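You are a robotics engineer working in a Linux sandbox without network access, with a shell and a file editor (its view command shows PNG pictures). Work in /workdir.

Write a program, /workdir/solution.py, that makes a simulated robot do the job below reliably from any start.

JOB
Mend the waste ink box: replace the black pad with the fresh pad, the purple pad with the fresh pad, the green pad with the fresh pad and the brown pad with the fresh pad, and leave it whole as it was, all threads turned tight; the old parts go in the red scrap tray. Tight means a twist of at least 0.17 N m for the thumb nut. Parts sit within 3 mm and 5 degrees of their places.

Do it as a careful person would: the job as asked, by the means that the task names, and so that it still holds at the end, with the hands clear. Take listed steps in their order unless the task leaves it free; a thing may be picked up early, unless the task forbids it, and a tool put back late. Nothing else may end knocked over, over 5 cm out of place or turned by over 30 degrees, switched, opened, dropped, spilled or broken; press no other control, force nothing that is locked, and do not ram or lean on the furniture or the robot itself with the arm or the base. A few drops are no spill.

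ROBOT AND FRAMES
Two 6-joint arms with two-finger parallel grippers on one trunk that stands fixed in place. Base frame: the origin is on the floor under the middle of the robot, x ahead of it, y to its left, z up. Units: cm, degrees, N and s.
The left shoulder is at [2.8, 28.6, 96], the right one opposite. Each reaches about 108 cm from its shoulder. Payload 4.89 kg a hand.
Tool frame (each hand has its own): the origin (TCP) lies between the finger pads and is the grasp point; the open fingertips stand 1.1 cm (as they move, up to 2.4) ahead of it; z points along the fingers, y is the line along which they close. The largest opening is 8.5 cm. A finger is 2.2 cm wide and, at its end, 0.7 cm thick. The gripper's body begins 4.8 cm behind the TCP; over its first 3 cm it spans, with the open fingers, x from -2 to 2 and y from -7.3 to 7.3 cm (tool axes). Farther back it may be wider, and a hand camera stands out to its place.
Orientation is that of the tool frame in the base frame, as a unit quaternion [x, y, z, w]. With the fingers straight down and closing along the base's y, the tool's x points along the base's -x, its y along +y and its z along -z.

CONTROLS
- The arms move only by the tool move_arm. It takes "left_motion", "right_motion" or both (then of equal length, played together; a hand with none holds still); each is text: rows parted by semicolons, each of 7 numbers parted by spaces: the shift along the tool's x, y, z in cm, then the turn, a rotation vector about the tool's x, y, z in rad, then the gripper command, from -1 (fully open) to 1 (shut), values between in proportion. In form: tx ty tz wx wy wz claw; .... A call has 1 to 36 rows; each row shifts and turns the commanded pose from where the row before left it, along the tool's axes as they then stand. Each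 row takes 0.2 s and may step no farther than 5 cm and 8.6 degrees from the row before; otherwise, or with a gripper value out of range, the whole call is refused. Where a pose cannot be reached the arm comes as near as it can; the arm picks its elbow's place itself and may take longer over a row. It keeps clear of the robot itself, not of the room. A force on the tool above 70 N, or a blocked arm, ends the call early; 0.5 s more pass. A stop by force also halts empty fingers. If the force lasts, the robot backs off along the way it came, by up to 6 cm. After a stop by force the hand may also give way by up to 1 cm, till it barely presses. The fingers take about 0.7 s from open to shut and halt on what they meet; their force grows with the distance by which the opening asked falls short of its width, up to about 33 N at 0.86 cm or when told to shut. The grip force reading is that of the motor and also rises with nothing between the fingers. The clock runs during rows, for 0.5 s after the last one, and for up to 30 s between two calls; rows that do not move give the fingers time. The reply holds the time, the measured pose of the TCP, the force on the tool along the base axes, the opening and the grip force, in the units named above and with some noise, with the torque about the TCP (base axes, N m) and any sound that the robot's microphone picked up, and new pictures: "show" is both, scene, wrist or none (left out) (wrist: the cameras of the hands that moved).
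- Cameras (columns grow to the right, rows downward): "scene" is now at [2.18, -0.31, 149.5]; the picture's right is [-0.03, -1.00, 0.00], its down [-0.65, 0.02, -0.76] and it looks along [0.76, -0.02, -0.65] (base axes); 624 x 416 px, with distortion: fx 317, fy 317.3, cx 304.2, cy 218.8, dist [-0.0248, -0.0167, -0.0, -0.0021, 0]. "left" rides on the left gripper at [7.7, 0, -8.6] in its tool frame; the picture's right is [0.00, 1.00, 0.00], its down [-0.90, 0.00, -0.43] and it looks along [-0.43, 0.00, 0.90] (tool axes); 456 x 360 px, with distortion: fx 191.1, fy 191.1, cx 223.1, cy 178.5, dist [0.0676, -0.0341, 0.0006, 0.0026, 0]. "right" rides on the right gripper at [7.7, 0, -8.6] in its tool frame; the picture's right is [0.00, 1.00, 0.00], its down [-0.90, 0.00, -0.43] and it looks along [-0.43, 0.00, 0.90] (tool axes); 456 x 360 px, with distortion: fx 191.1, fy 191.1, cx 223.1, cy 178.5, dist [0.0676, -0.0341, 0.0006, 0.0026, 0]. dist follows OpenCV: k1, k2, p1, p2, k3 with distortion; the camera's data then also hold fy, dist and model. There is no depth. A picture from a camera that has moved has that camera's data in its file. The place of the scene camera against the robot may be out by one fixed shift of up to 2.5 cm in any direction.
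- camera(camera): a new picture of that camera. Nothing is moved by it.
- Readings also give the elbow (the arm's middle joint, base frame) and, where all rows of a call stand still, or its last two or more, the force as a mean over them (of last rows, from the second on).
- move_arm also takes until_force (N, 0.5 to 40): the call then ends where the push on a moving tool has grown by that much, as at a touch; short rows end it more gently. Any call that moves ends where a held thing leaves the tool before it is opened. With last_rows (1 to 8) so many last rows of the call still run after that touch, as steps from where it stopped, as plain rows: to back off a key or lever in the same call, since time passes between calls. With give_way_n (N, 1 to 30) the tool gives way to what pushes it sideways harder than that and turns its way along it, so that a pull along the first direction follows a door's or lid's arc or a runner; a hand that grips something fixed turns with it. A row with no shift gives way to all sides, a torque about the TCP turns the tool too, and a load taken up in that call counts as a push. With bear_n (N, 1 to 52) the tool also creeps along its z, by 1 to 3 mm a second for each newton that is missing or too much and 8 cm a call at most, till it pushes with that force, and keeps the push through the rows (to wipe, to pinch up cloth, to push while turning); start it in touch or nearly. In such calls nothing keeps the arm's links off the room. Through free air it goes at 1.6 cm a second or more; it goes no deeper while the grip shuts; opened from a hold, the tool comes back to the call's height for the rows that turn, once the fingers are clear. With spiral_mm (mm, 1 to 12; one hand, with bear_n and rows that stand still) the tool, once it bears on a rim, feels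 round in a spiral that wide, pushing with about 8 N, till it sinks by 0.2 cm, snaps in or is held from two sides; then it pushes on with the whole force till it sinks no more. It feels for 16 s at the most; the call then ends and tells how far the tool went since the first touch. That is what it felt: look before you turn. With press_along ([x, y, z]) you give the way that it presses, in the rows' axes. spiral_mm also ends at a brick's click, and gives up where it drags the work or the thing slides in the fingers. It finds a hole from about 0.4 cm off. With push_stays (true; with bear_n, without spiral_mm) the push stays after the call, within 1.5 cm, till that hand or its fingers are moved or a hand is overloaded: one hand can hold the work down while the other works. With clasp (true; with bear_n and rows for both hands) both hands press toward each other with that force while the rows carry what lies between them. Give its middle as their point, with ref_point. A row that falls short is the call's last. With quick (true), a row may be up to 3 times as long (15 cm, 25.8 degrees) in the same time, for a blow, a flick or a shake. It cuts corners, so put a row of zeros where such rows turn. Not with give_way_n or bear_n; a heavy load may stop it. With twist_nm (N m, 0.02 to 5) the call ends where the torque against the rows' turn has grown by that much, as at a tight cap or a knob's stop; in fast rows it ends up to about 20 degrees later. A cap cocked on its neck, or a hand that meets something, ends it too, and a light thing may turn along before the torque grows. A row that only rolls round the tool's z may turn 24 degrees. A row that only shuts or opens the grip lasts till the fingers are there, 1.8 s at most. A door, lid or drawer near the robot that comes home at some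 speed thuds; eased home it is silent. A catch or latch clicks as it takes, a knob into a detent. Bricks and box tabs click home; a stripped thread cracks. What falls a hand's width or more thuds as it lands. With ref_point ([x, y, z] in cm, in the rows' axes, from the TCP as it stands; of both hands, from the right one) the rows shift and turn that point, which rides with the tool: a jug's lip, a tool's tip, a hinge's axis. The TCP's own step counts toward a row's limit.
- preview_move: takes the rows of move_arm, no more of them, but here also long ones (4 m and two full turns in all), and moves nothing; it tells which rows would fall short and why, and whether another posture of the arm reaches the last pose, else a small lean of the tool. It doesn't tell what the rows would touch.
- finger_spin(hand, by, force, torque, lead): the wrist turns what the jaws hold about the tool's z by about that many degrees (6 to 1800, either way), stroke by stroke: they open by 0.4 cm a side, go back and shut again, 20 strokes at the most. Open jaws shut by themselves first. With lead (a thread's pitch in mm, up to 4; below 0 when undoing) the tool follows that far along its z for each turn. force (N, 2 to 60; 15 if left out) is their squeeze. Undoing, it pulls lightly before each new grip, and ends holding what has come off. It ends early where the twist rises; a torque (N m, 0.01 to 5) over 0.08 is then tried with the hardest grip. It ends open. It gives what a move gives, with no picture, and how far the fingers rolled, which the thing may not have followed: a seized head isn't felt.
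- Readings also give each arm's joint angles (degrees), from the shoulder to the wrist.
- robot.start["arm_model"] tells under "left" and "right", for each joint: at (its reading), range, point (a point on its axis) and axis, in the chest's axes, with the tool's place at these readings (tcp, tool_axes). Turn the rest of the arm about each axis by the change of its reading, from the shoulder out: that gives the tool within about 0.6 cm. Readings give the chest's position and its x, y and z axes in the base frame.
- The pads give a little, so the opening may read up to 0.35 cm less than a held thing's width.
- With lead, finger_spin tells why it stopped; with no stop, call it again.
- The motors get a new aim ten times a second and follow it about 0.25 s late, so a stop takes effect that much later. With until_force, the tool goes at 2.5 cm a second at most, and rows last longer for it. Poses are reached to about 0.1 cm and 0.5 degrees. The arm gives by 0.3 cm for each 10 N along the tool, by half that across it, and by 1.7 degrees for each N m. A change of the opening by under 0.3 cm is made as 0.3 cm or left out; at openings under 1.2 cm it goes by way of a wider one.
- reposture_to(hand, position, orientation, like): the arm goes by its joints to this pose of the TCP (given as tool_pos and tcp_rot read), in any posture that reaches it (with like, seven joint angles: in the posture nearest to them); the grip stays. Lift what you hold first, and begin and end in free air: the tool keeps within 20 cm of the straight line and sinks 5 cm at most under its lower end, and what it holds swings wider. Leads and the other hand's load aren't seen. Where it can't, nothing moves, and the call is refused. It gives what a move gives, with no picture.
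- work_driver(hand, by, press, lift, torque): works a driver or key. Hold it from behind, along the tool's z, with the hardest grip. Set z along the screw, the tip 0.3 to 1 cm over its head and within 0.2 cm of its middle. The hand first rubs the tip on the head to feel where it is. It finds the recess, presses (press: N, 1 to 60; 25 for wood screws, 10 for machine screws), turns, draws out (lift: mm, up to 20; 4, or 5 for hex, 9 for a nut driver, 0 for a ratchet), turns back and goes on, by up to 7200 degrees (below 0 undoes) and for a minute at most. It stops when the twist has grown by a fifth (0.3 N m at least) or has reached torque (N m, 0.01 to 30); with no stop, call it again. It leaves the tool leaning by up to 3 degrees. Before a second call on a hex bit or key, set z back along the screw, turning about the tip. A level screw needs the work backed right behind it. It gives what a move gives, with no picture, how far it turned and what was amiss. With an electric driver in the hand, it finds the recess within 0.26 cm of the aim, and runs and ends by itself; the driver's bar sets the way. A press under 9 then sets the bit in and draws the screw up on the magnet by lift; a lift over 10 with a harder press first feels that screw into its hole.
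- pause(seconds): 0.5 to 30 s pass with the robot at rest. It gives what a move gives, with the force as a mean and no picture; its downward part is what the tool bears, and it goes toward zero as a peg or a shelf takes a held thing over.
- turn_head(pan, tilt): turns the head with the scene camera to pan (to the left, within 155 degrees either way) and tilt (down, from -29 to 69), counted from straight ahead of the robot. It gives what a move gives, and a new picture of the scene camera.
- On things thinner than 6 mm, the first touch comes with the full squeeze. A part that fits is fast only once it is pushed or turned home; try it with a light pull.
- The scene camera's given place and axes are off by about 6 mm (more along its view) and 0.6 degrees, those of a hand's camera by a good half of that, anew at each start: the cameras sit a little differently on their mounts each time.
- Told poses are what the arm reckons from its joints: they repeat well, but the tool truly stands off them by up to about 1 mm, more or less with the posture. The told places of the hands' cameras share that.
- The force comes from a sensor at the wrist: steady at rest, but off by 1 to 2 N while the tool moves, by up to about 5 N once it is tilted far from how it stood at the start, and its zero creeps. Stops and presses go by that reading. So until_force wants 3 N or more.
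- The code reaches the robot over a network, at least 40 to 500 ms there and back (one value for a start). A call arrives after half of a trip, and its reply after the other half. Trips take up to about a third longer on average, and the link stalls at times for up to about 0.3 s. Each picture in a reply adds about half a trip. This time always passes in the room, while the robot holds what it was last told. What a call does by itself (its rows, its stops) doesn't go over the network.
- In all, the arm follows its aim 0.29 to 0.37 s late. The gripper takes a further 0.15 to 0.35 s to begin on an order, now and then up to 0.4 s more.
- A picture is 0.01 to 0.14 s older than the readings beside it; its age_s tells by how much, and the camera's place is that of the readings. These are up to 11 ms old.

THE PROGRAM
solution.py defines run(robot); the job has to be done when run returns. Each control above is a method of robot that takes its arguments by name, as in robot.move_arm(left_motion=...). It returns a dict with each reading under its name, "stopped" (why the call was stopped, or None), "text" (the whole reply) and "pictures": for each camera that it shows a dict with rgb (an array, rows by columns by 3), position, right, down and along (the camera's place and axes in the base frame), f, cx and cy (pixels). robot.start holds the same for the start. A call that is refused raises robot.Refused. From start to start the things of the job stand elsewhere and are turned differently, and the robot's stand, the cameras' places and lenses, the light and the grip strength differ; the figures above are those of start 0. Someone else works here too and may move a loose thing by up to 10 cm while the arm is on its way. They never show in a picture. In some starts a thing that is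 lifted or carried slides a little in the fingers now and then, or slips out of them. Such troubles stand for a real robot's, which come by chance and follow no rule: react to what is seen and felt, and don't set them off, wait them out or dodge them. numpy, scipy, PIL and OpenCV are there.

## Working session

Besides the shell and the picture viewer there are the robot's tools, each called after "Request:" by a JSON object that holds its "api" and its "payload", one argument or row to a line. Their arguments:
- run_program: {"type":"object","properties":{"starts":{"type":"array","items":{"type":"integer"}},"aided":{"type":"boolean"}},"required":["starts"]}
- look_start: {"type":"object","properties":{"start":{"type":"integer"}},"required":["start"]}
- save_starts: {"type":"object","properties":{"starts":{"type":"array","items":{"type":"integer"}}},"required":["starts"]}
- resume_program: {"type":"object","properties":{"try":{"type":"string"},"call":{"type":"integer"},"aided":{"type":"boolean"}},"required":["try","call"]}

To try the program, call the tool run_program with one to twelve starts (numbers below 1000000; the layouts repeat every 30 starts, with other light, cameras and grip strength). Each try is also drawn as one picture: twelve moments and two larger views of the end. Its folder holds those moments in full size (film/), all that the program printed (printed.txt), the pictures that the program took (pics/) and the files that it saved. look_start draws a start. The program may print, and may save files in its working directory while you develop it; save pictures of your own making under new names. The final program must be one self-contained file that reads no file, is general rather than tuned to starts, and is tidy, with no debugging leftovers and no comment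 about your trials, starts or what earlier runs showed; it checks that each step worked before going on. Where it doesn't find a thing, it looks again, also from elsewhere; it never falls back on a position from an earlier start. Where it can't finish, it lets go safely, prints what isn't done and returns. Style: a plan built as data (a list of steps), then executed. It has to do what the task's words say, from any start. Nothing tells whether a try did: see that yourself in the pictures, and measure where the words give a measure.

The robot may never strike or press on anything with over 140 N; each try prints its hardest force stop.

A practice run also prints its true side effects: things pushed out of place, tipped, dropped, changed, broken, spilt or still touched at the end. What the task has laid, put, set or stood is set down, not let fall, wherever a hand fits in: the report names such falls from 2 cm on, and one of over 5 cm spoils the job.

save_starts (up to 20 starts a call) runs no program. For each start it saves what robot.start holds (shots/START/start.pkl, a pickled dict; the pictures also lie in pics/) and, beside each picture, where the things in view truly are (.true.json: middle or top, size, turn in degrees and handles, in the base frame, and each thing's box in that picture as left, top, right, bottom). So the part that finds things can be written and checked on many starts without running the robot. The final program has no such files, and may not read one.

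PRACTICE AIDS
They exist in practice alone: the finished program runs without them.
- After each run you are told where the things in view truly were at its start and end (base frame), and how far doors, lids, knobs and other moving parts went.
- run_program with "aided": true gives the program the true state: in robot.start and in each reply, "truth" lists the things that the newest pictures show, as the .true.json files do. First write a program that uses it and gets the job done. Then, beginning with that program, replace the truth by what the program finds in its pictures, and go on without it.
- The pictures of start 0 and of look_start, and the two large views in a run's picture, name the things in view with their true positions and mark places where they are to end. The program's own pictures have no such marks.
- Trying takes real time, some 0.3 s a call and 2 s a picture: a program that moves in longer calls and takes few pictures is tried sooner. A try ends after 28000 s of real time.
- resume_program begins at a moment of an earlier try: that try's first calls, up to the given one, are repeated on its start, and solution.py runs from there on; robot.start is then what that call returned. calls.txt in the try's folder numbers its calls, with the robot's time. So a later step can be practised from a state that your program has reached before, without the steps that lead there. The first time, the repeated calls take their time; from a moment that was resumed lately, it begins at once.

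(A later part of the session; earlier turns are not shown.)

```bash
cd /workdir && cat src/f_arm.py src/g_bench.py
```

```text
# ------------------------------------------------------------------ the arms

class Trouble(Exception):
    """Something didn't work out; the step may be tried again."""


class Arm(Mount):
    """One arm with its hand and camera. Poses are in the box's frame."""

    def __init__(self, robot, side, readings):
        super().__init__()
        self.robot, self.side, self.readings = robot, side, readings
        self.opening = WIDEST
        self.load = self.hold = None     # the thing in the hand, and its pose in the tool's frame
        self.parked = False
        model = readings["arm_model"][side]
        point, axis = np.array(model["point"]), np.array(model["axis"])
        bones = point[[3, 4]] - point[[1, 3]]
        self.shoulder = point[0] + readings["chest position"]
        self.span = np.linalg.norm(np.cross(bones, axis[1]), axis=1).sum()
        self.sidestep = (point[5] - point[0]) @ axis[1]
        self.wrist_length = abs((point[6] - point[5]) @ axis[5])
        self.hand_length = abs((model["tcp"] - point[5]) @ axis[6])

    def reading(self, name):
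        return self.readings[f"{self.side}_{name}"]

    @property
    def tool(self):
        told = shift(*self.reading("tool_pos"))
        told[:3, :3] = Rotation.from_quat(self.reading("tcp_rot")).as_matrix()
        return inverse(self.frame) @ told

    def posture(self, tools):
        """For tool poses: the stretch to spare, the last joint's angle, and the centres of the two wrist joints."""
        shoulder = carry(inverse(self.frame), self.shoulder[None])[0]
        outer = place_of(tools) - self.hand_length * tools[..., :3, 2]
        way = outer - shoulder
        pan = np.arctan2(way[..., 1], way[..., 0]) - np.arcsin(np.clip(self.sidestep / np.hypot(way[..., 0], way[..., 1]), -1, 1))
        across = np.stack([-np.sin(pan), np.cos(pan), np.zeros_like(pan)], -1)
        link = np.cross(tools[..., :3, 2], across)
        link /= np.linalg.norm(link, axis=-1, keepdims=True) + 1e-9
        inner = outer - self.wrist_length * link
        spare = self.span - np.linalg.norm(inner - self.sidestep * across - shoulder, axis=-1)
        roll = np.degrees(np.arctan2((link * tools[..., :3, 1]).sum(-1), -(link * tools[..., :3, 0]).sum(-1)))
        return spare, roll, np.stack([outer, inner])

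    def strain(self, tools, least=0.6):
        """About 0 where the poses are easy to reach, more where they are hard, infinite where they can't be had."""
        spare, roll, wrists = self.posture(tools)
        clear = np.min([block.distance(wrists) for block in BACKDROP], (0, 1)) > 6.5
        can = clear & (spare > least) & (np.abs(roll) < 152) & (np.abs(yaw_of(tools)) < 172)
        return np.where(can, ramp(spare, 3.0, 0.5) + 0.5 * (roll / 150) ** 2, np.inf)

    def skin(self):
        points = hand_skin(round(max(self.opening, self.reading("width")), 1))
        return np.vstack([points, carry(self.hold, self.load.kind.skin)]) if self.load else points

    def send(self, steps, **how):
        """Plays rows of shifts and turns. Returns the reply."""
        claw = 1 - 2 * self.opening / WIDEST
        rows = ";".join(" ".join(f"{value:.5f}" for value in (*step, claw)) for step in steps)
        reply = self.robot.move_arm(**{f"{self.side}_motion": rows}, **how)
        self.readings.update(reply)
        if self.load and not self.grips():
            thing = self.load
            self.let_go()
            thing.lose()
            raise Trouble(f"the {thing.name} slipped out of the fingers")
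        return reply

    def play(self, poses, **how):
        """Leads the tool through the poses. Returns why it was stopped, if it was."""
        for first in range(0, len(poses), 36):
            chain = np.concatenate([[self.tool], poses[first:first + 36]])
            steps = inverse(chain[:-1]) @ chain[1:]
            stopped = self.send(np.hstack([place_of(steps), Rotation.from_matrix(steps[:, :3, :3]).as_rotvec()]), **how)["stopped"]
            if stopped:
                return stopped
        return None

    def glide(self, end, stride=1.2, **how):
        return self.play(line(self.tool, end, stride), **how)

    def swing(self, degrees, stride=23.9, **how):
        """Turns the hand about its own axis, to the left as seen from above. Returns why it was stopped, if it was."""
        count = max(1, int(np.ceil(abs(degrees) / stride)))
        return self.send([(0, 0, 0, 0, 0, -np.radians(degrees) / count)] * count, **how)["stopped"]

    def grip(self, opening):
        self.opening = min(opening, WIDEST)
        self.send(np.zeros((1, 6)))

    def grips(self):
        """Whether something holds the fingers apart: a hard thing by its width, a soft one by its push."""
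        return self.reading("width") > self.opening + 0.25 or (self.opening > 0.5 and self.reading("grasp_force") > 2.0)

    def take(self, thing, hold):
        self.load, self.hold = thing, hold
        thing.held, thing.stuck, thing.sought = True, False, False

    def let_go(self):
        """Notes that the load is no longer held, and where it was last."""
        self.load.pose, self.load.held = self.tool @ self.hold, False
        self.load = self.hold = None

    def look(self):
        picture = self.send(np.zeros((1, 6)), show="wrist")["pictures"][self.side]
        view = View(picture, self, self.tool, self.reading("width"))
        view.balance(board_points(1.5))
        return view


# ------------------------------------------------------- planning the moves

TRAVEL_HEIGHT = 7.5                      # of the empty fingers over the board: above all that stands on it
CARRY_HEIGHT = 4.7                       # of a load's underside: just above the pads
FINGER_ROOM = 1.4                        # how much wider than a thing the fingers open
TILTS = [0, -7, 7, -14, 14, -21, 21, -28, 28, -35, 35, -45, 45, -55]
# How far the fingers' ends stand beside and past the middle of the nut's wheel, and a price; shallow grips let the hand lean far.
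NUT_GRIPS = np.array([(0, 0.63, 0), (0, 0.33, 0.4), (-0.2, 0.17, 1.0), (0.2, 0.17, 1.0), (-0.69, 0.06, 1.6), (0.69, 0.06, 1.6)])

Goal = namedtuple("Goal", "places prices steepest tight", defaults=(56.0, False))
Move = namedtuple("Move", "price arm thing hold width place goal")


def grasps(thing):
    """Ways to grip a thing from above: its poses in the tool's frame, its widths between the fingers, and prices."""
    kind, up = thing.kind, int(np.abs(thing.pose[2, :3]).argmax())
    order = [(up + 1) % 3, (up + 2) % 3, up]
    level = np.eye(4)[:, order + [3]] @ (UPRIGHT if thing.pose[2, up] > 0 else OVERTURNED)
    size = kind.size[order]
    yaw, tilt, style = grid(np.arange(0, 360, 30 if kind is NUT and up == 2 else 90), TILTS, range(len(NUT_GRIPS if kind is NUT else kind.bites)))
    width = np.where(yaw % 180 == 0, size[1], size[0])
    yaw, tilt, style, width = (values[width < WIDEST - FINGER_ROOM] for values in (yaw, tilt, style, width))
    if kind is NUT:
        aside, ahead, price = NUT_GRIPS[style].T
        aims = shift(z=WHEEL_MIDDLE * (width > kind.size[2])) @ level @ tool_pose((0, 0, 0), yaw, tilt) @ shift(x=aside)
    else:
        bite, lean = np.array(kind.bites)[style], np.radians(tilt)
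        ahead, price = (bite / 2 - FINGER_HALF * np.abs(np.sin(lean))) / np.cos(lean), 0.5 * (max(kind.bites) - bite)
        aims = level @ tool_pose(np.outer((size[2] - bite) / 2, UP), yaw, tilt)
    tools = aims @ shift(z=ahead - fingertip(kind.gripped(width)))
    slope = np.degrees(np.arcsin(np.abs((thing.pose @ tools)[:, 2, 1])))
    fit = above_board(thing.pose @ tools, width)
    return inverse(tools[fit]), width[fit], (price + (tilt / 25) ** 2 + (slope / 8) ** 2)[fit]


def above_board(tools, widths):
    """Whether the fingertips stay off the board."""
    dip = np.abs(tools[:, 2, 0]) * FINGER_HALF + np.abs(tools[:, 2, 1]) * (widths + FINGER_ROOM) / 2
    return tools[:, 2, 3] + tools[:, 2, 2] * fingertip(widths) - dip > BOARD.margin


def route(arm, goal, blocks):
    """Tool poses that lead to the goal, or to just above it if it lies low: up, then across as low as is safe."""
    points, start = arm.skin(), arm.tool
    stride, height = (3.0, CARRY_HEIGHT) if arm.load else (4.4, TRAVEL_HEIGHT)

    def lifted(poses, level):
        return raised(poses, np.maximum(level - carry(poses, points)[..., 2].min(-1), 0))

    def along(corners, level, step):
        return [lifted(line(a, b, step, 7.5), level) for a, b in zip(corners, corners[1:])]

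    def swept(poses):
        """The points of the hand and its load, and of the load where it would hang after sliding in the fingers."""
        sunk = [carry(poses @ arm.hold, arm.load.kind.skin) - UP * 0.55 * max(arm.load.kind.bites)] if arm.load else []
        return np.concatenate([carry(poses, points), *sunk], 1)

    for level, front in itertools.product(height + np.arange(0.0, 8.0, 0.55), (None, -6.5, -11.0)):
        corners = [lifted(start, level), lifted(goal, level)]
        if front is not None:
            corners[1:1] = [shift(x=min(0.0, front - pose[0, 3])) @ pose for pose in corners]
        trial = np.concatenate([corners[:1], *along(corners, level, 1.2)])
        if np.isfinite(arm.strain(trial[1:], least=0.0)).all() and room(swept(trial), blocks, 1.5).min() > 0.3:
            legs = [line(start, corners[0], 1.5), *along(corners, level, stride)]
            legs = [leg for leg, before in zip(legs, [start, *corners]) if gap(before, leg[-1]) > 0.3 or len(leg) > 1] or legs[-1:]
            return np.concatenate([np.concatenate([leg, leg[-1:]]) for leg in legs])[:-1]
    raise Trouble("there is no free way for the hand")


class Bench:
    """What is known of the things, and how the arms can move them."""

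    def __init__(self, arms):
        self.arms = arms
        self.nut = Thing("thumb nut", NUT, "yellow", NUT_SEAT, lost=False)
        self.cover = Thing("cover", COVER, "blue", COVER_SEAT, lost=False)
        self.tray = Thing("scrap tray", TRAY, "red")
        self.fresh = [Thing("fresh pad", PAD, "white") for _ in BAYS]
        self.old, self.bays = {}, {}     # by the old pads' colours, once the box is open
        self.snags = []                  # places where a load met something unseen

    def things(self):
        return [self.tray, self.cover, self.nut, *self.fresh, *self.old.values()]

    def lying(self):
        return [thing for thing in self.things() if not thing.lost and not thing.held]

    def blocks(self, without=None):
        return [BOARD, *BACKDROP, *FITTINGS, *[block for thing in self.lying() if thing is not without for block in thing.blocks()]]

    def screens(self, without=None):
        """All that can hide a thing from a camera, but for the fingers."""
        return self.blocks(without) + [Block(arm.tool @ arm.hold, arm.load.kind.size + 0.6) for arm in self.arms if arm.load]

    def surface(self, spacing, without=None):
        """Points where a thing could come to rest: on the board, in the tray, or on the box and the other things."""
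        points = board_points(spacing)
        solids = [thing.blocks()[0] for thing in self.lying() if thing is not without]
        for block in sorted(FITTINGS[:1] + solids, key=lambda block: block.high[2]):
            points[block.distance(points * (1, 1, 0) + UP * (block.low[2] + block.high[2]) / 2) < 0, 2] = block.high[2]
        return points

    def in_tray(self, thing):
        offset = place_of(inverse(self.tray.pose) @ thing.pose)
        return not thing.lost and not thing.held and (np.abs(offset) < TRAY.size / 2 + (-1.2, -1.2, 1.0)).all()

    def on_board(self, thing):
        return thing in self.lying() and thing.underside() < 1.0 and not thing.in_box() and not self.in_tray(thing)

    # Goals: the places where a thing may be put, each with a price.

    def free_places(self, thing, floor, yaws, rests):
        """Poses in which the thing rests on one of the floor's points with room around it, and that room."""
        level, places, rooms = floor[0, 2], [], []
        doubtful = [block for other in self.things() if other.lost and other.pose is not None for block in other.blocks()]
        blocks = [block for block in self.blocks(thing) + doubtful + self.snags if block.high[2] > level + 0.25]
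        for rest in rests:
            half = np.abs(rest[:3, :3]) @ thing.kind.size / 2
            frames = (shift(*floor.T)[:, None] @ turn(2, yaws)).reshape(-1, 4, 4)
            space = room(carry(frames, skin((*-half[:2], 0.3), (*half[:2], 0.3), 1.4)), blocks)
            places.append(frames[space > 0.35] @ shift(z=half[2]) @ rest)
            rooms.append(space[space > 0.35])
        return np.concatenate(places), np.concatenate(rooms)

    def aside(self, thing):
        """Somewhere on the board, out of the way of the other things."""
        places, space = self.free_places(thing, board_points(1.2), np.arange(-90, 91, 15 if thing.kind is COVER else 30), [thing.lie()])
        hub, wanted = (shift(0, -11, 0), 1.0) if thing.kind is NUT else (shift(-11, -5, 0), 1.8)
        return cheapest(places, 0.12 * gap(places, hub) + 1.5 * ramp(space, wanted, 0.3) + angle_between(places, thing.lie()) / 240)

    def scrap(self, thing):
        """In the tray, close to its walls or to other pads so that there is room for all."""
        if self.tray.lost:
            raise Trouble("the scrap tray is no longer where it was")
        spots = np.stack(grid(np.arange(-7.0, 7.1, 0.7), np.arange(-4.9, 5.0, 0.7), [TRAY_FLOOR - TRAY.size[2] / 2]), -1)
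        floor = carry(self.tray.pose, spots)
        heading = np.degrees(np.arctan2(self.tray.pose[1, 0], self.tray.pose[0, 0]))
        places, space = self.free_places(thing, floor, heading + np.arange(0, 360, 90), [thing.lie()])
        return cheapest(places, 0.5 * np.abs(space - 0.8) + 0.05 * gap(places, shift(-6, 0, 0)))

    def stopover(self, thing, rests, toward):
        """On the board in front of the box, to be gripped anew."""
        places, space = self.free_places(thing, board_points(2.0), np.arange(0, 360, 30), rests)
        hub = shift(-10, toward[1, 3] / 2, 0)
        return cheapest(places, 0.08 * gap(places, hub) + 1.5 * ramp(space, 2.5, 0.3) + 0.7 * np.abs(places[:, 1, 0]))

    @staticmethod
    def seat(pose, steepest=23.0):
        return lambda thing: Goal(pose @ thing.kind.twins, np.zeros(len(thing.kind.twins)), steepest, tight=True)

    def stud(self, nut):
        """On the start of the thread; but a nut that isn't upright goes on the board, a quarter turn nearer to upright."""
        if nut.pose[2, 2] > 0.95:
            return self.seat(raised(NUT_SEAT, THREAD_START), steepest=2.0)(nut)
        return self.stopover(nut, [UPRIGHT] if nut.pose[2, 2] > -0.5 else SIDEWAYS, nut.pose)

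    # Moves: which hand takes a thing how, and puts it where.

    def crowding(self, thing, tools, widths):
        """A price for how near the hand comes to other things; infinite where it would touch."""
        prices, blocks = np.zeros(len(tools)), self.blocks(thing)
        loose = [block for block in blocks if block.margin > 0.2]
        for width in np.unique(widths):
            points = carry(tools[widths == width], hand_skin(width + FINGER_ROOM, thing.kind.gripped(width)))
            prices[widths == width] = np.where(room(points, blocks, 1.0) > 0, ramp(room(points, loose, 1.5), 0.8, 0.0), np.inf)
        return prices

    def moves(self, thing, goal):
        """The moves that take a thing to its goal in one go, the better ones first."""
        places, place_prices, steepest, _ = goal(thing)
        if thing.held:
            arms = [arm for arm in self.arms if arm.load is thing]
            holds, prices = arms[0].hold[None], np.zeros(1)
            widths = np.array([thing.kind.size[np.abs(holds[0, 1, :3]).argmax()] if thing.kind is not NUT else NUT.size[0]])
        else:
            arms = self.arms
            holds, widths, prices = grasps(thing)
            prices = prices + self.crowding(thing, thing.pose @ inverse(holds), widths)
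            prices = np.array([prices + reach_price(arm, thing.pose @ inverse(holds)) + 0.5 * arm.parked + (arm is not arms[0])
                               for arm in arms])
        prices = prices.reshape(len(arms), -1)
        steepness = np.degrees(np.arccos(np.clip(-places[:, 2, :3] @ holds[:, 2, :3].T, -1, 1)))
        who, where, how = np.nonzero(np.isfinite(prices)[:, None] & (steepness < steepest))
        ends = places[where] @ inverse(holds)[how]
        totals = prices[who, how] + place_prices[where] + (steepness[where, how] / 25) ** 2
        totals[~above_board(ends, widths[how])] = np.inf
        for index, arm in enumerate(arms):
            totals[who == index] += reach_price(arm, ends[who == index])
        order = np.argsort(totals)[:min(np.isfinite(totals).sum(), 3000)]
        for first in range(0, len(order), 150):
            batch = order[first:first + 150]
            full = totals[batch] + self.crowding(thing, ends[batch], widths[how[batch]])
            for price, i in sorted(zip(full[np.isfinite(full)], batch[np.isfinite(full)])):
                yield Move(price, arms[who[i]], thing, holds[how[i]], widths[how[i]], places[where[i]], goal)

    def best_move(self, thing, goal):
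        return next(self.moves(thing, goal), None)

    def next_move(self, things, goal):
        """The best move that takes one of the things to the goal, or else one that makes way for it."""
        direct = [move for move in (self.best_move(thing, goal) for thing in things) if move]
        if direct:
            return min(direct, key=lambda move: move.price)
        fallback = None
        for thing in things:
            for move in self.preparations(thing, goal):
                if self.after(move, thing, goal):
                    return move
                if not fallback and (move.thing is thing or gap(move.thing.pose, thing.pose) < 6) and gap(move.place, move.thing.pose) > 4:
                    fallback = move
        if not fallback:
            for thing in things:
                thing.lose()
            raise Trouble(f"no hand can move the {things[0].name}")
        return fallback

    def preparations(self, thing, goal):
        """Moves that may help a thing to its goal: itself to where it can be gripped anew, or another out of its way."""
        for toward in goal(thing).places[:1]:
            for rests in ([UPRIGHT, OVERTURNED] if thing.kind is PAD else [UPRIGHT], [thing.lie()]):
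                yield from varied(self.moves(thing, lambda it, rests=rests, toward=toward: self.stopover(it, rests, toward)), 8)
        others = [other for other in self.lying() if other not in (thing, self.tray) and not other.in_box()]
        for other in sorted(others, key=lambda it: gap(it.pose, thing.pose)):
            yield from varied(self.moves(other, self.scrap if other in self.old.values() else self.aside), 6)

    def after(self, move, thing, goal):
        """The best move of a thing to the goal once this move is made."""
        before, move.thing.pose = move.thing.pose, move.place
        onward = self.best_move(thing, goal)
        move.thing.pose = before
        return onward


def varied(moves, count):
    """The first few moves that end in different places."""
    places = []
    for move in moves:
        if not any(gap(move.place, other) < 3 and angle_between(move.place, other @ move.thing.kind.twins).min() < 20 for other in places):
            places.append(move.place)
            yield move
            if len(places) == count:
                return


def cheapest(places, prices, count=900):
    order = np.argsort(prices)[:count]
    return Goal(places[order], prices[order])


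def reach_price(arm, tools):
    """The strain of an arm at these poses and on the way down to them."""
    return np.maximum(arm.strain(tools), arm.strain(raised(tools, 6.0)))
```

```bash
cd /workdir && cat src/g_watch.py src/i_plan.py
```

```text
# ------------------------------------------------- keeping track of the things

# How far a pose may be off before it is refined: along x, y and z, then about them.
IN_PLACE, RESTING = (0.3, 0.3, 0.05, 0, 0, 4), (0.5, 0.5, 0.1, 0, 0, 6)
LEANING, WEDGED = (0.5, 0.5, 0.4, 7, 7, 7), (0.3, 0.15, 0.3, 2, 6, 2)


def in_range(view, points):
    """Whether the camera is near enough to the points, and high enough over them, to tell what lies there."""
    sight = place_of(view.pose) - points
    distance = np.linalg.norm(sight, axis=-1)
    return (distance < 45.0) & (sight[..., 2] > 0.55 * distance)


def share_seen(view, kind, pose, blocks=()):
    _, _, facing, seen = view.facing_edges(kind.coarse, pose, blocks)
    return seen.sum() / facing.sum()


def handicap(view, thing, poses):
    """How much better a picture has to match in poses that are unlikely or easily mistaken:
    against what lies beyond the board, on top of something, or where the thing has been missed before."""
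    eye, points = place_of(view.pose), carry(poses, thing.kind.corners * 0.8)
    behind = (eye + (points - eye) * eye[2] / (eye[2] - points[..., 2:]))[..., :2]
    off_board = ((behind < BOARD_LOW) | (behind > BOARD_HIGH)).any(-1).mean(-1)
    perched = poses[..., 2, 3] - thing.kind.height(poses) / 2 > 1.0
    return 0.3 * off_board + 0.15 * perched + 0.1 * sum(gap(poses, phantom) < 1.0 for phantom in thing.phantoms)


def best_sighting(bench, view, thing, within=np.inf):
    """Where a picture best shows the like of a thing, within some distance of its last place. Returns (merit, pose)."""
    kind, colour, blocks = thing.kind, thing.colour, bench.screens(thing)
    others = [other for other in bench.lying() if other is not thing]
    solids = FITTINGS[:1] + [block for other in others for block in other.blocks()]

    def near(points, distance):
        close = thing.pose is None or np.linalg.norm((points - place_of(thing.pose))[:, :2], axis=1) < distance
        return points[in_range(view, points) & close]

    def tried(poses, doubt, solids, penalty=0.0):
        seen = sightings(view, kind, colour, poses, doubt, blocks, handicap=lambda poses: handicap(view, thing, poses))
        if kind is NUT:
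            seen += [judge(view, kind, colour, pose @ OVERTURNED, doubt, blocks) for _, pose in seen]
        return [(merit - handicap(view, thing, pose) - penalty, pose) for merit, pose in seen
                if share_seen(view, kind, pose) > 0.7 and room(carry(pose, kind.skin * 0.6)[None], solids)[0] > -0.3]

    yaws = np.arange(0, 180, min(9.0, 60 / kind.size.max()))
    flat = resting_poses(view, kind, colour, near(bench.surface(0.3, thing), within), kind.rests, yaws, blocks)
    found = [(0.0, None)] + tried(flat, RESTING, solids)
    if thing.pose is not None:
        seats = [seat for seat in kind.seats if len(near(place_of(seat)[None], within)) and not any(other.sits(seat) for other in others)]
        for seat in seats:
            found += [judge(view, kind, colour, seat, IN_PLACE, blocks)]
            found += tried(wedged_in(seat), WEDGED, solids[1:], 0.05) if kind is PAD else []
        if (thing.lost or thing.sought) and max(merit for merit, _ in found) < CERTAIN:
            floor = near(np.unique(np.vstack([board_points(0.5), bench.surface(0.5, thing)]), axis=0), 7.0)
            found += tried(resting_poses(view, kind, colour, floor, kind.leans, np.arange(0, 360, 15.0), blocks), LEANING, solids, 0.08)
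    return max(found, key=lambda sighting: sighting[0])


def strayed(thing, pose):
    """Whether a pose differs from the thing's known one by more than pictures do."""
    return gap(pose, thing.pose) > 0.6 or angle_between(pose, thing.pose @ thing.kind.twins).min() > (20 if thing.kind is NUT else 8)


def recheck(bench, view, thing, exactly):
    """Checks in a picture whether a thing is still in its place."""
    kind, blocks = thing.kind, bench.screens(thing)
    merit, pose = judge(view, kind, thing.colour, thing.pose, IN_PLACE, blocks)
    if merit < GOOD:
        nearby = best_sighting(bench, view, thing, within=3.5)
        if nearby[0] > max(FOUND, merit + 0.12):
            merit, pose = nearby
    own, red = (view.colour_match(kind.fine, colour, thing.pose, blocks) for colour in (thing.colour, "red"))
    if merit > STILL_THERE:
        if exactly or strayed(thing, pose):
            thing.find(pose, merit)
    elif kind is not PAD or (red > 0.5 if bench.in_tray(thing) else own < 0.5):
        thing.lose()


def watch_tray(bench, view):
    """Checks the tray's place in a picture, and seeks it if it is lost; what lay in it has gone along."""
    tray, blocks = bench.tray, bench.screens(bench.tray)
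    if not tray.lost and in_range(view, place_of(tray.pose)):
        match, seen = tray_match(view, tray.pose, blocks)
        if (match[seen > 0.4] < 0.12).any():
            tray.lose()
    pose = tray_sighting(view, blocks) if tray.lost else None
    if pose is not None:
        before, contents = tray.pose, [pad for pad in bench.old.values() if bench.in_tray(pad)]
        tray.find(pose)
        if contents and strayed(tray, before):
            for pad in contents:
                pad.pose = tray.pose @ inverse(before) @ pad.pose


def review(bench, view, target=None):
    """Checks the target and the loose things that a picture should show, and seeks lost ones. Tells whether any is in a new place."""
    before = {thing: thing.pose for thing in bench.things() if thing.pose is not None}
    watch_tray(bench, view)
    for thing in bench.lying():
        shown = in_range(view, place_of(thing.pose)) and share_seen(view, thing.kind, thing.pose, bench.screens(thing)) > 0.7
        if thing is not bench.tray and not thing.stuck and (thing is target or (shown and not thing.in_box())):
            recheck(bench, view, thing, exactly=thing is target)
    missing = [thing for thing in bench.things() if (thing.lost or thing.sought) and thing is not bench.tray]
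    for thing in sorted(missing, key=lambda it: it.merit):
        merit, pose = best_sighting(bench, view, thing)
        if merit > max(FOUND, thing.merit):
            alike = [other for other in missing if other.lost and other.colour == thing.colour] if thing.lost else [thing]
            min(alike, key=lambda it: np.inf if it.pose is None else gap(it.pose, pose)).find(pose, merit)
    return any(strayed(thing, pose) for thing, pose in before.items())


def regauge(bench, view, arm):
    """Checks in a picture how the load sits in the fingers. Tells whether it has slid."""
    thing, tool, blocks = arm.load, arm.tool, bench.blocks()
    kind, doubt = thing.kind, (0.25, 0.05, 0.25, 0, 3, 0)
    if kind is PAD:
        kind = Kind(np.where(np.abs(arm.hold[1, :3]) > 0.7, arm.reading("width"), PAD.size), cuboid, 0.35)
    drop, sideways, swing = grid(np.arange(0.0, 1.7, 0.2), np.arange(-0.9, 1.0, 0.3), np.arange(-30.0, 31.0, 5.0))
    poses = raised(tool @ shift(x=sideways) @ turn(1, swing) @ arm.hold, -drop)
    before, _ = judge(view, kind, thing.colour, tool @ arm.hold, doubt, blocks, tool)
    merit, pose = sightings(view, kind, thing.colour, poses, doubt, blocks, frame=tool)[0]
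    slid = merit > max(GOOD, before + 0.25) and (gap(pose, tool @ arm.hold) > 0.8 or angle_between(pose, tool @ arm.hold) > 10)
    if slid:
        arm.hold = inverse(tool) @ pose
    return slid


# ------------------------------------------------------------------ the plan

OLD_COLOURS = ["black", "purple", "green", "brown"]
ATTEMPTS = 6

Step = namedtuple("Step", "aim action check about", defaults=((),))

PLAN = [
    Step("find the box", Job.find_box, Job.box_found),
    Step("measure the box from the nearer hand", Job.gauge, Job.is_gauged, (0,)),
    Step("measure the box from the other hand", Job.gauge, Job.is_gauged, (1,)),
    Step("find the tray and the fresh pads", Job.find_all, Job.all_found),
    Step("take the thumb nut off", Job.take_nut_off, Job.nut_off),
    Step("take the cover off", Job.take_cover_off, Job.cover_off),
    Step("tell the old pads apart", Job.tell_pads_apart, Job.pads_told_apart),
    *[step for colour in OLD_COLOURS for step in (
        Step(f"put the {colour} pad in the scrap tray", Job.scrap_pad, Job.pad_scrapped, (colour,)),
        Step(f"fit a fresh pad in place of the {colour} one", Job.fit_pad, Job.pad_fitted, (colour,)))],
    Step("put the cover on", Job.put_cover_on, Job.cover_on),
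    Step("screw the thumb nut on tight", Job.screw_nut_on, Job.nut_tight),
    Step("see that the old pads lie in the tray", Job.inspect_tray, Job.tray_inspected),
    Step("take the hands clear", Job.clear_hands, Job.hands_clear),
]


def run(robot):
    job = Job(robot)
    for index, step in enumerate(PLAN):
        if not job.carry_out(step):
            job.give_up()
            print("Not done: " + "; ".join(step.aim for step in PLAN[index:-1]) + ".")
            return
    print("The box is mended.")
```

```bash
cd /workdir && cat src/h_job.py
```

```text
# ------------------------------------------------------------------- the job

TOUCH = 3.5                              # N
NUT_GRIP = 2.0                           # height of the TCP over the nut's middle while it is turned
STROKE = 280.0
LEAST_TWIST, AIMED_TWIST = 0.22, 0.29    # N m; both leave a margin over the 0.17 that is asked
PARKING = {"left": (50.0, 42.0, 105.0), "right": (50.0, -42.0, 105.0)}
HEAD_TURNS = [(0, 42), (-25, 42), (25, 42), (0, 30)]
LOOKOUTS = [(8, 0), (-19, 0), (22, 0), (-4, 50), (16, -50), (-16, -50)]     # along the board, and the hand's yaw
SEARCH_VARIANTS = [(0, 0, 21.5), (4, 25, 15.0), (-4, -25, 15.0)]            # changes to these, and the hand's distance


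class Job:
    def __init__(self, robot):
        self.robot = robot
        readings = dict(robot.start)
        self.arms = [Arm(robot, side, readings) for side in PARKING]
        self.bench = Bench(self.arms)
        self.gauged = []
        self.vain_searches = 0
        self.located = self.threaded = self.tight = self.inspected = False

    # Getting about.

    def park(self, arm):
        if arm.parked:
            return
        pose = inverse(arm.frame) @ tool_pose(PARKING[arm.side])
        arm.play(route(arm, pose, self.bench.blocks()) if self.located else line(arm.tool, pose, 4.4))
        if gap(arm.tool, pose) > 3.0:
            raise Trouble(f"the {arm.side} arm didn't get clear")
        arm.parked = True

    def go(self, arm, goal):
        """Brings the tool to the goal, or over it if it lies low, with the other arm out of the way."""
        for other in self.arms:
            if other is not arm:
                self.park(other)
        arm.parked = False
        path = route(arm, goal, self.bench.blocks())
        if arm.play(path) or gap(arm.tool, path[-1]) > 0.8:
            arm.send(np.zeros((4, 6)))
            raise Trouble(f"the {arm.side} hand was held up on its way")

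    def lower(self, arm, end, slow=0.0, beyond=0.0):
        """Lowers the tool to a pose, the last part slowly, till it touches. Returns how far above the pose it is."""
        arm.glide(raised(end, arm.tool[2, 3] - end[2, 3]))
        brake = raised(end, min(slow, arm.tool[2, 3] - end[2, 3]))
        arm.play(np.concatenate([line(arm.tool, brake, 0.5), line(brake, raised(end, -beyond), 0.17)]), until_force=TOUCH)
        return arm.tool[2, 3] - end[2, 3]

    def rise(self, arm):
        """Straight up, till the hand and its load are above the things on the board."""
        low = carry(arm.tool, arm.skin())[:, 2].min()
        height = CARRY_HEIGHT if arm.load else TRAVEL_HEIGHT
        if low < height - 0.3:
            arm.glide(raised(arm.tool, height - low), 0.8)

    def viewpoint(self, arm, target, distance, yaw, leans):
        """A tool pose that points at the target, leaning no more than the arm needs; None if there is none."""
        way = target - carry(inverse(arm.frame), arm.shoulder[None])[0]
        heading = np.degrees(np.arctan2(way[1], way[0]))
        poses = tool_pose(target, heading, leans) @ turn(2, heading - yaw) @ shift(z=-distance)
        fit = np.isfinite(arm.strain(poses, least=1.5)) & (room(carry(poses, hand_skin(WIDEST)), self.bench.blocks()) > 1.0)
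        return poses[fit.argmax()] if fit.any() else None

    def look_at(self, target, distance, yaw=0.0, arms=None):
        """A picture of the target, by the hand that is at work if it can take it."""
        for steepest, arm in itertools.product((25.0, 41.0), arms or sorted(self.gauged, key=lambda arm: arm.parked)):
            pose = self.viewpoint(arm, np.array(target, float), distance, yaw, np.arange(8.0 * (distance > 15), steepest, 4.0))
            if pose is not None:
                self.go(arm, pose)
                arm.opening = WIDEST
                return arm.look()
        raise Trouble("no hand can look there")

    def search(self, needed=()):
        """Looks over the board till it has found the needed things, and those lost lately: first where they last were.

        After a search in vain, the next one is made from other places."""
        wanted = [thing for thing in self.bench.things() if thing.sought or (thing.lost and thing in needed)]
        stations = [([thing], thing.pose[1, 3], 0, 14.0) for thing in wanted if thing.pose is not None and thing.kind is not TRAY]
        aside, turned, height = SEARCH_VARIANTS[self.vain_searches % len(SEARCH_VARIANTS)]
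        for things, along, yaw, distance in stations + [(wanted, *lookout, height) for lookout in LOOKOUTS]:
            if any(thing.lost or thing.sought for thing in things):
                review(self.bench, self.look_at((-2.0, np.clip(along + aside, -24, 24), 0.0), distance, yaw + turned))
        self.vain_searches += any(thing.lost or thing.sought for thing in wanted)
        for thing in wanted:
            thing.sought = False

    # Picking up and putting down.

    def bring(self, things, goal):
        """Takes one of the things to the goal; by way of the board, or making room first, if one move won't do."""
        for _ in range(8):
            self.search([self.bench.tray] + (things if all(thing.lost for thing in things) else []))
            present = [thing for thing in things if not thing.lost]
            if not present or self.bench.tray.lost:
                raise Trouble(f"the {self.bench.tray.name if present else things[0].name} is nowhere to be seen")
            move = self.bench.next_move(present, goal)
            if self.pick(move):
                self.put(move)
                if move.thing in things and move.goal == goal:
                    return
        raise Trouble(f"the {things[0].name} can't be brought to its place")

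    def pick(self, move):
        """Grips the thing and lifts it. Tells False, with nothing touched, if things are no longer where they were."""
        arm, thing = move.arm, move.thing
        self.go(arm, thing.pose @ inverse(move.hold))
        arm.opening = move.width + FINGER_ROOM
        if review(self.bench, arm.look(), thing) or thing.lost:
            return False
        if self.lower(arm, thing.pose @ inverse(move.hold)) > 0.3:
            self.back_off(arm, thing, f"the fingers met something over the {thing.name}")
        # The cover is so long that the fingers would shut on it just as well if it had been shifted meanwhile.
        if thing.kind is COVER and judge(arm.look(), COVER, thing.colour, thing.pose, IN_PLACE, self.bench.blocks(thing))[0] < STILL_THERE:
            self.back_off(arm, thing, f"the {thing.name} is no longer where it was")
        offset = place_of(inverse(arm.tool) @ thing.pose) - place_of(move.hold)
        arm.grip(move.width * thing.kind.pinch)
        if not arm.grips() or arm.reading("width") > move.width + 0.3:
            arm.grip(move.width + FINGER_ROOM)
            self.back_off(arm, thing, f"the fingers didn't shut on the {thing.name} as they should")
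        arm.take(thing, shift(*offset * (1, 0, 1)) @ move.hold)
        self.rise(arm)
        return True

    def back_off(self, arm, thing, reason):
        self.rise(arm)
        thing.lose()
        raise Trouble(reason)

    def put(self, move):
        """Carries the load to the move's place, or to another of its goal if things have changed; sets it down and looks at it."""
        arm, thing, tries = move.arm, move.thing, 0
        for _ in range(5):
            self.go(arm, move.place @ inverse(arm.hold))
            view = arm.look()
            if not any([regauge(self.bench, view, arm), review(self.bench, view)]):
                if self.set_down(move):
                    review(self.bench, arm.look(), thing)
                    return
                tries += 1
            move = self.bench.best_move(thing, move.goal)
            if move is None or tries == 2:
                break
        raise Trouble(f"the {thing.name} can't be set down in its place")

    def set_down(self, move):
        """Lowers the load, feeling for the way into a tight place, and lets go if it gets down. Tells whether it did."""
        arm, thing, tight = move.arm, move.thing, move.goal(move.thing).tight
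        end = move.place @ inverse(arm.hold)
        left, before = self.lower(arm, end, slow=2.8 if tight else 1.2, beyond=0.5), np.inf
        while tight and 0.4 < left < min(before - 0.15, 3.6):
            arm.send(np.zeros((2, 6)), bear_n=6, spiral_mm=4, press_along=[round(-float(value), 4) for value in arm.tool[2, :3]])
            left, before = arm.tool[2, 3] - end[2, 3], left
        if left < (thing.kind.slack if tight else 1.8):
            arm.let_go()
            thing.pose = move.place
            arm.grip(move.width + FINGER_ROOM)
        elif not tight:
            self.bench.snags.append(Block(move.place, thing.kind.size))
        self.rise(arm)
        return not arm.load

    def free_hands(self):
        """Sets down on the board whatever a hand still holds."""
        for arm in self.arms:
            if arm.load:
                here = arm.tool
                move = self.bench.best_move(arm.load, lambda it: self.bench.stopover(it, [it.lie()], here))
                if move is None:
                    raise Trouble(f"there is no room to set the {arm.load.name} down")
                self.put(move)

    # The thumb nut on its stud.

    def feel_nut(self, arm, doubt):
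        """Touches the top of the nut with the fingertips; returns how far it lies above its seat."""
        opening = 1.2
        end = tool_pose((0, 0, STUD_TOP + fingertip(opening)))
        self.go(arm, raised(end, doubt + 0.5))
        arm.grip(opening)
        left = self.lower(arm, end, slow=doubt, beyond=min(doubt, 1.2))
        self.rise(arm)
        if left < 0.2 - min(doubt, 1.2):
            raise Trouble("the top of the nut can't be felt")
        return left

    def grip_nut(self, arm, rise, yaw, opening):
        """Opens the fingers round the nut on its stud, swings the hand to the yaw, and grips."""
        pose = tool_pose(place_of(NUT_SEAT) + UP * (rise + NUT_GRIP), yaw)
        if gap(arm.tool, pose) > 1.0:
            self.go(arm, pose)
            arm.grip(NUT.size[0] + FINGER_ROOM)
            if self.lower(arm, pose) > 0.3:
                self.back_off(arm, self.bench.nut, "the fingers don't go down round the nut")
        else:
            arm.grip(NUT.size[0] + 1.1)
            arm.swing(yaw - yaw_of(arm.tool))
            arm.glide(pose)
        arm.grip(opening)
        if not arm.grips() or arm.reading("width") < NUT.size[0] - 0.6:
            arm.grip(NUT.size[0] + FINGER_ROOM)
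            self.back_off(arm, self.bench.nut, "the nut isn't between the fingers")

    def stroke_middle(self, arm):
        """The yaw at which the wrist is in the middle of its range, over the stud."""
        return arm.posture(tool_pose((0, 0, 8)))[1]

    def nut_on_stud(self):
        nut = self.bench.nut
        x, y, rise = place_of(nut.pose) - place_of(NUT_SEAT)
        return not nut.lost and np.hypot(x, y) < 0.4 and rise < THREAD_START + 0.35 and nut.pose[2, 2] > 0.9

    def nut_is_fast(self, arm):
        """Pulls lightly at the gripped nut."""
        return bool(arm.glide(raised(arm.tool, 0.6), 0.1, until_force=5.0))

    def tighten(self, arm):
        """Turns the seated nut on in small steps, with the hardest grip. Returns the greatest twist felt."""
        self.grip_nut(arm, 0.0, self.stroke_middle(arm) + 60.0, 0.0)
        twists = []
        while len(twists) < 40 and (not twists or twists[-1] < AIMED_TWIST):
            arm.swing(-3.0)
            twists.append(arm.reading("torque")[2])
        arm.grip(NUT.size[0] + FINGER_ROOM)
        self.rise(arm)
        return max(twists) - arm.reading("torque")[2]

    # The steps. Each has a check that tells whether it is done.

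    def find_box(self):
        """Finds the box roughly with the head's camera, then better from a hand."""
        for arm in self.arms:
            self.park(arm)
        floor = np.stack(grid(np.arange(-8, 6, 0.35), np.arange(-7, 7, 0.35), [RIM_HEIGHT]), -1)
        for head in [None, *HEAD_TURNS]:
            reply = self.robot.turn_head(pan=head[0], tilt=head[1]) if head else self.robot.camera(camera="scene")
            for frame in box_guesses(View(reply["pictures"]["scene"], Mount())):
                for arm in self.arms:
                    arm.frame = frame
                self.arms.sort(key=lambda arm: -arm.posture(tool_pose((0, 0, 10)))[0])
                view = self.look_at((-2.0, 0.0, 0.0), 21.5, arms=self.arms[:1])
                poses = resting_poses(view, COVER, "blue", floor, COVER.rests, np.arange(-30.0, 31.0, 3.0))
                for merit, pose in sightings(view, COVER, "blue", poses, (0.5, 0.5, 0.7, 0, 0, 6))[:1]:
                    if merit > FOUND:
                        for arm in self.arms:
                            arm.frame = frame @ raised(pose, COVER_SEAT[2, 3] - pose[2, 3]) @ inverse(COVER_SEAT)
                        self.located = True
                        return
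                self.park(self.arms[0])

    def box_found(self):
        return self.located

    def gauge(self, rank):
        """Measures the box's frame for one hand, and that hand's camera, from several sides; the first hand also feels its height."""
        if not self.located:
            self.find_box()
        arm = self.arms[rank]
        arm.frame, arm.fix = self.arms[0].frame, np.eye(4)
        views = [self.look_at((-2.0, 0.0, 0.0), 21.5, arms=[arm])]
        views += [self.look_at((0.0, 0.0, RIM_HEIGHT), 9.0, yaw, [arm]) for yaw in (-80.0, 0.0, 80.0)]
        met = calibrate(views, arm, height_known=rank > 0)
        if rank == 0 and met > FOUND:
            arm.frame = arm.frame @ shift(z=self.feel_nut(arm, 1.5))
            met = calibrate(views, arm, height_known=True)
        if met < FOUND:
            self.located = rank > 0
            raise Trouble("the box doesn't look as it should")
        self.gauged.append(arm)

    def is_gauged(self, rank):
        return self.arms[rank] in self.gauged

    def find_all(self):
        self.search(self.bench.things())

    def all_found(self):
        return not any(thing.lost for thing in self.bench.things())

    def take_nut_off(self):
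        arm, nut = self.arms[0], self.bench.nut
        if not self.nut_on_stud():
            self.bring([nut], self.bench.aside)
            return
        for count in range(14):
            rise = min(count * PITCH * STROKE / 360, THREAD_START)
            self.grip_nut(arm, rise, self.stroke_middle(arm) - STROKE / 2, 1.6 if count == 0 else 1.95)
            arm.swing(STROKE)
            if not self.nut_is_fast(arm):
                break
        else:
            raise Trouble("the nut doesn't come off")
        arm.grip(NUT.size[0] * NUT.pinch)
        arm.take(nut, inverse(tool_pose(UP * NUT_GRIP)))
        arm.glide(raised(arm.tool, 1.0), 0.5)
        move = self.bench.best_move(nut, self.bench.aside)
        if move is None:
            raise Trouble("there is no room for the nut")
        self.put(move)

    def nut_off(self):
        return self.bench.on_board(self.bench.nut)

    def take_cover_off(self):
        self.bring([self.bench.cover], self.bench.aside)

    def cover_off(self):
        return self.bench.on_board(self.bench.cover)

    def tell_pads_apart(self):
        """Finds the bay of each old pad by its colour."""
        for yaw, distance in ((0.0, 10.0), (40.0, 13.0), (-40.0, 13.0)):
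            view = self.look_at((0.0, 0.0, RIM_HEIGHT), distance, yaw)
            blocks = self.bench.blocks() + [Block(bay, PAD.size) for bay in BAYS]
            match = np.array([view.colour_match(PAD.fine, colour, BAYS, blocks) for colour in OLD_COLOURS])
            order = max(itertools.permutations(range(len(BAYS))), key=lambda bays: match[range(len(bays)), bays].sum())
            if np.sort(match[range(len(order)), order])[1] > 0.3:
                for colour, bay in zip(OLD_COLOURS, order):
                    self.bench.bays[colour] = BAYS[bay]
                    self.bench.old[colour] = Thing(f"{colour} pad", PAD, colour, BAYS[bay], lost=False, stuck=True)
                return

    def pads_told_apart(self):
        return bool(self.bench.old)

    def scrap_pad(self, colour):
        self.bring([self.bench.old[colour]], self.bench.scrap)

    def pad_scrapped(self, colour):
        return self.bench.in_tray(self.bench.old[colour])

    def fit_pad(self, colour):
        spare = [pad for pad in self.bench.fresh if not any(pad.sits(bay) for bay in BAYS)]
        astray = [pad for pad in spare if not pad.lost and not self.bench.on_board(pad)]
        self.bring(astray or spare, self.bench.seat(self.bench.bays[colour]))

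    def pad_fitted(self, colour):
        return any(pad.sits(self.bench.bays[colour]) for pad in self.bench.fresh)

    def put_cover_on(self):
        self.bring([self.bench.cover], self.bench.seat(COVER_SEAT))

    def cover_on(self):
        return self.bench.cover.sits(COVER_SEAT)

    def screw_nut_on(self):
        arm, nut = self.arms[0], self.bench.nut
        for _ in range(3):
            if not self.nut_on_stud():
                self.threaded = False
                self.bring([nut], self.bench.stud)
        if self.nut_on_stud():
            rise = self.feel_nut(arm, 1.6)
            # Upside down, the nut slides past the start of the thread without being turned.
            nut.stuck = not self.threaded and rise < THREAD_START / 2
            nut.pose = NUT_SEAT @ OVERTURNED if nut.stuck else raised(NUT_SEAT, rise)
        if not self.nut_on_stud():
            raise Trouble("the nut doesn't sit right on its stud")
        self.threaded = True
        for count in range(16):
            rise = max(nut.pose[2, 3] - NUT_SEAT[2, 3] - count * PITCH * STROKE / 360, 0.0)
            self.grip_nut(arm, rise, self.stroke_middle(arm) + STROKE / 2, 1.95)
            arm.glide(raised(arm.tool, -0.1))
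            if arm.swing(-STROKE, 14.0, twist_nm=0.08):
                break
        else:
            raise Trouble("the nut doesn't run down its thread")
        twist = self.tighten(arm)
        nut.pose = raised(NUT_SEAT, self.feel_nut(arm, 0.8))
        self.tight = twist > LEAST_TWIST and gap(nut.pose, NUT_SEAT) < 0.2

    def nut_tight(self):
        return self.tight

    def inspect_tray(self):
        """Looks at the tray once more, and puts back any old pad that is no longer in it."""
        review(self.bench, self.look_at((-2.0, self.bench.tray.pose[1, 3], 0.0), 14.0))
        self.search()
        for colour in OLD_COLOURS:
            if not self.pad_scrapped(colour):
                self.scrap_pad(colour)
        self.inspected = True

    def tray_inspected(self):
        return self.inspected and all(self.pad_scrapped(colour) for colour in OLD_COLOURS)

    def clear_hands(self):
        for arm in self.arms:
            self.park(arm)

    def hands_clear(self):
        return all(arm.parked and not arm.load for arm in self.arms)

    # Working through the plan.

    def carry_out(self, step):
        """Works at a step till its check holds, first putting right what a mishap has left. Tells whether it holds."""
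        for attempt in range(ATTEMPTS + 1):
            try:
                self.free_hands()
                self.search()
                if step.check(self, *step.about):
                    return True
                if attempt < ATTEMPTS:
                    step.action(self, *step.about)
            except (Trouble, self.robot.Refused) as trouble:
                print(f"While trying to {step.aim}: {trouble}")
        return False

    def give_up(self):
        """Leaves the hands empty and out of the way, as far as that can be done."""
        for action in (self.free_hands, self.clear_hands):
            try:
                action()
            except (Trouble, self.robot.Refused) as trouble:
                print(f"While giving up: {trouble}")
```

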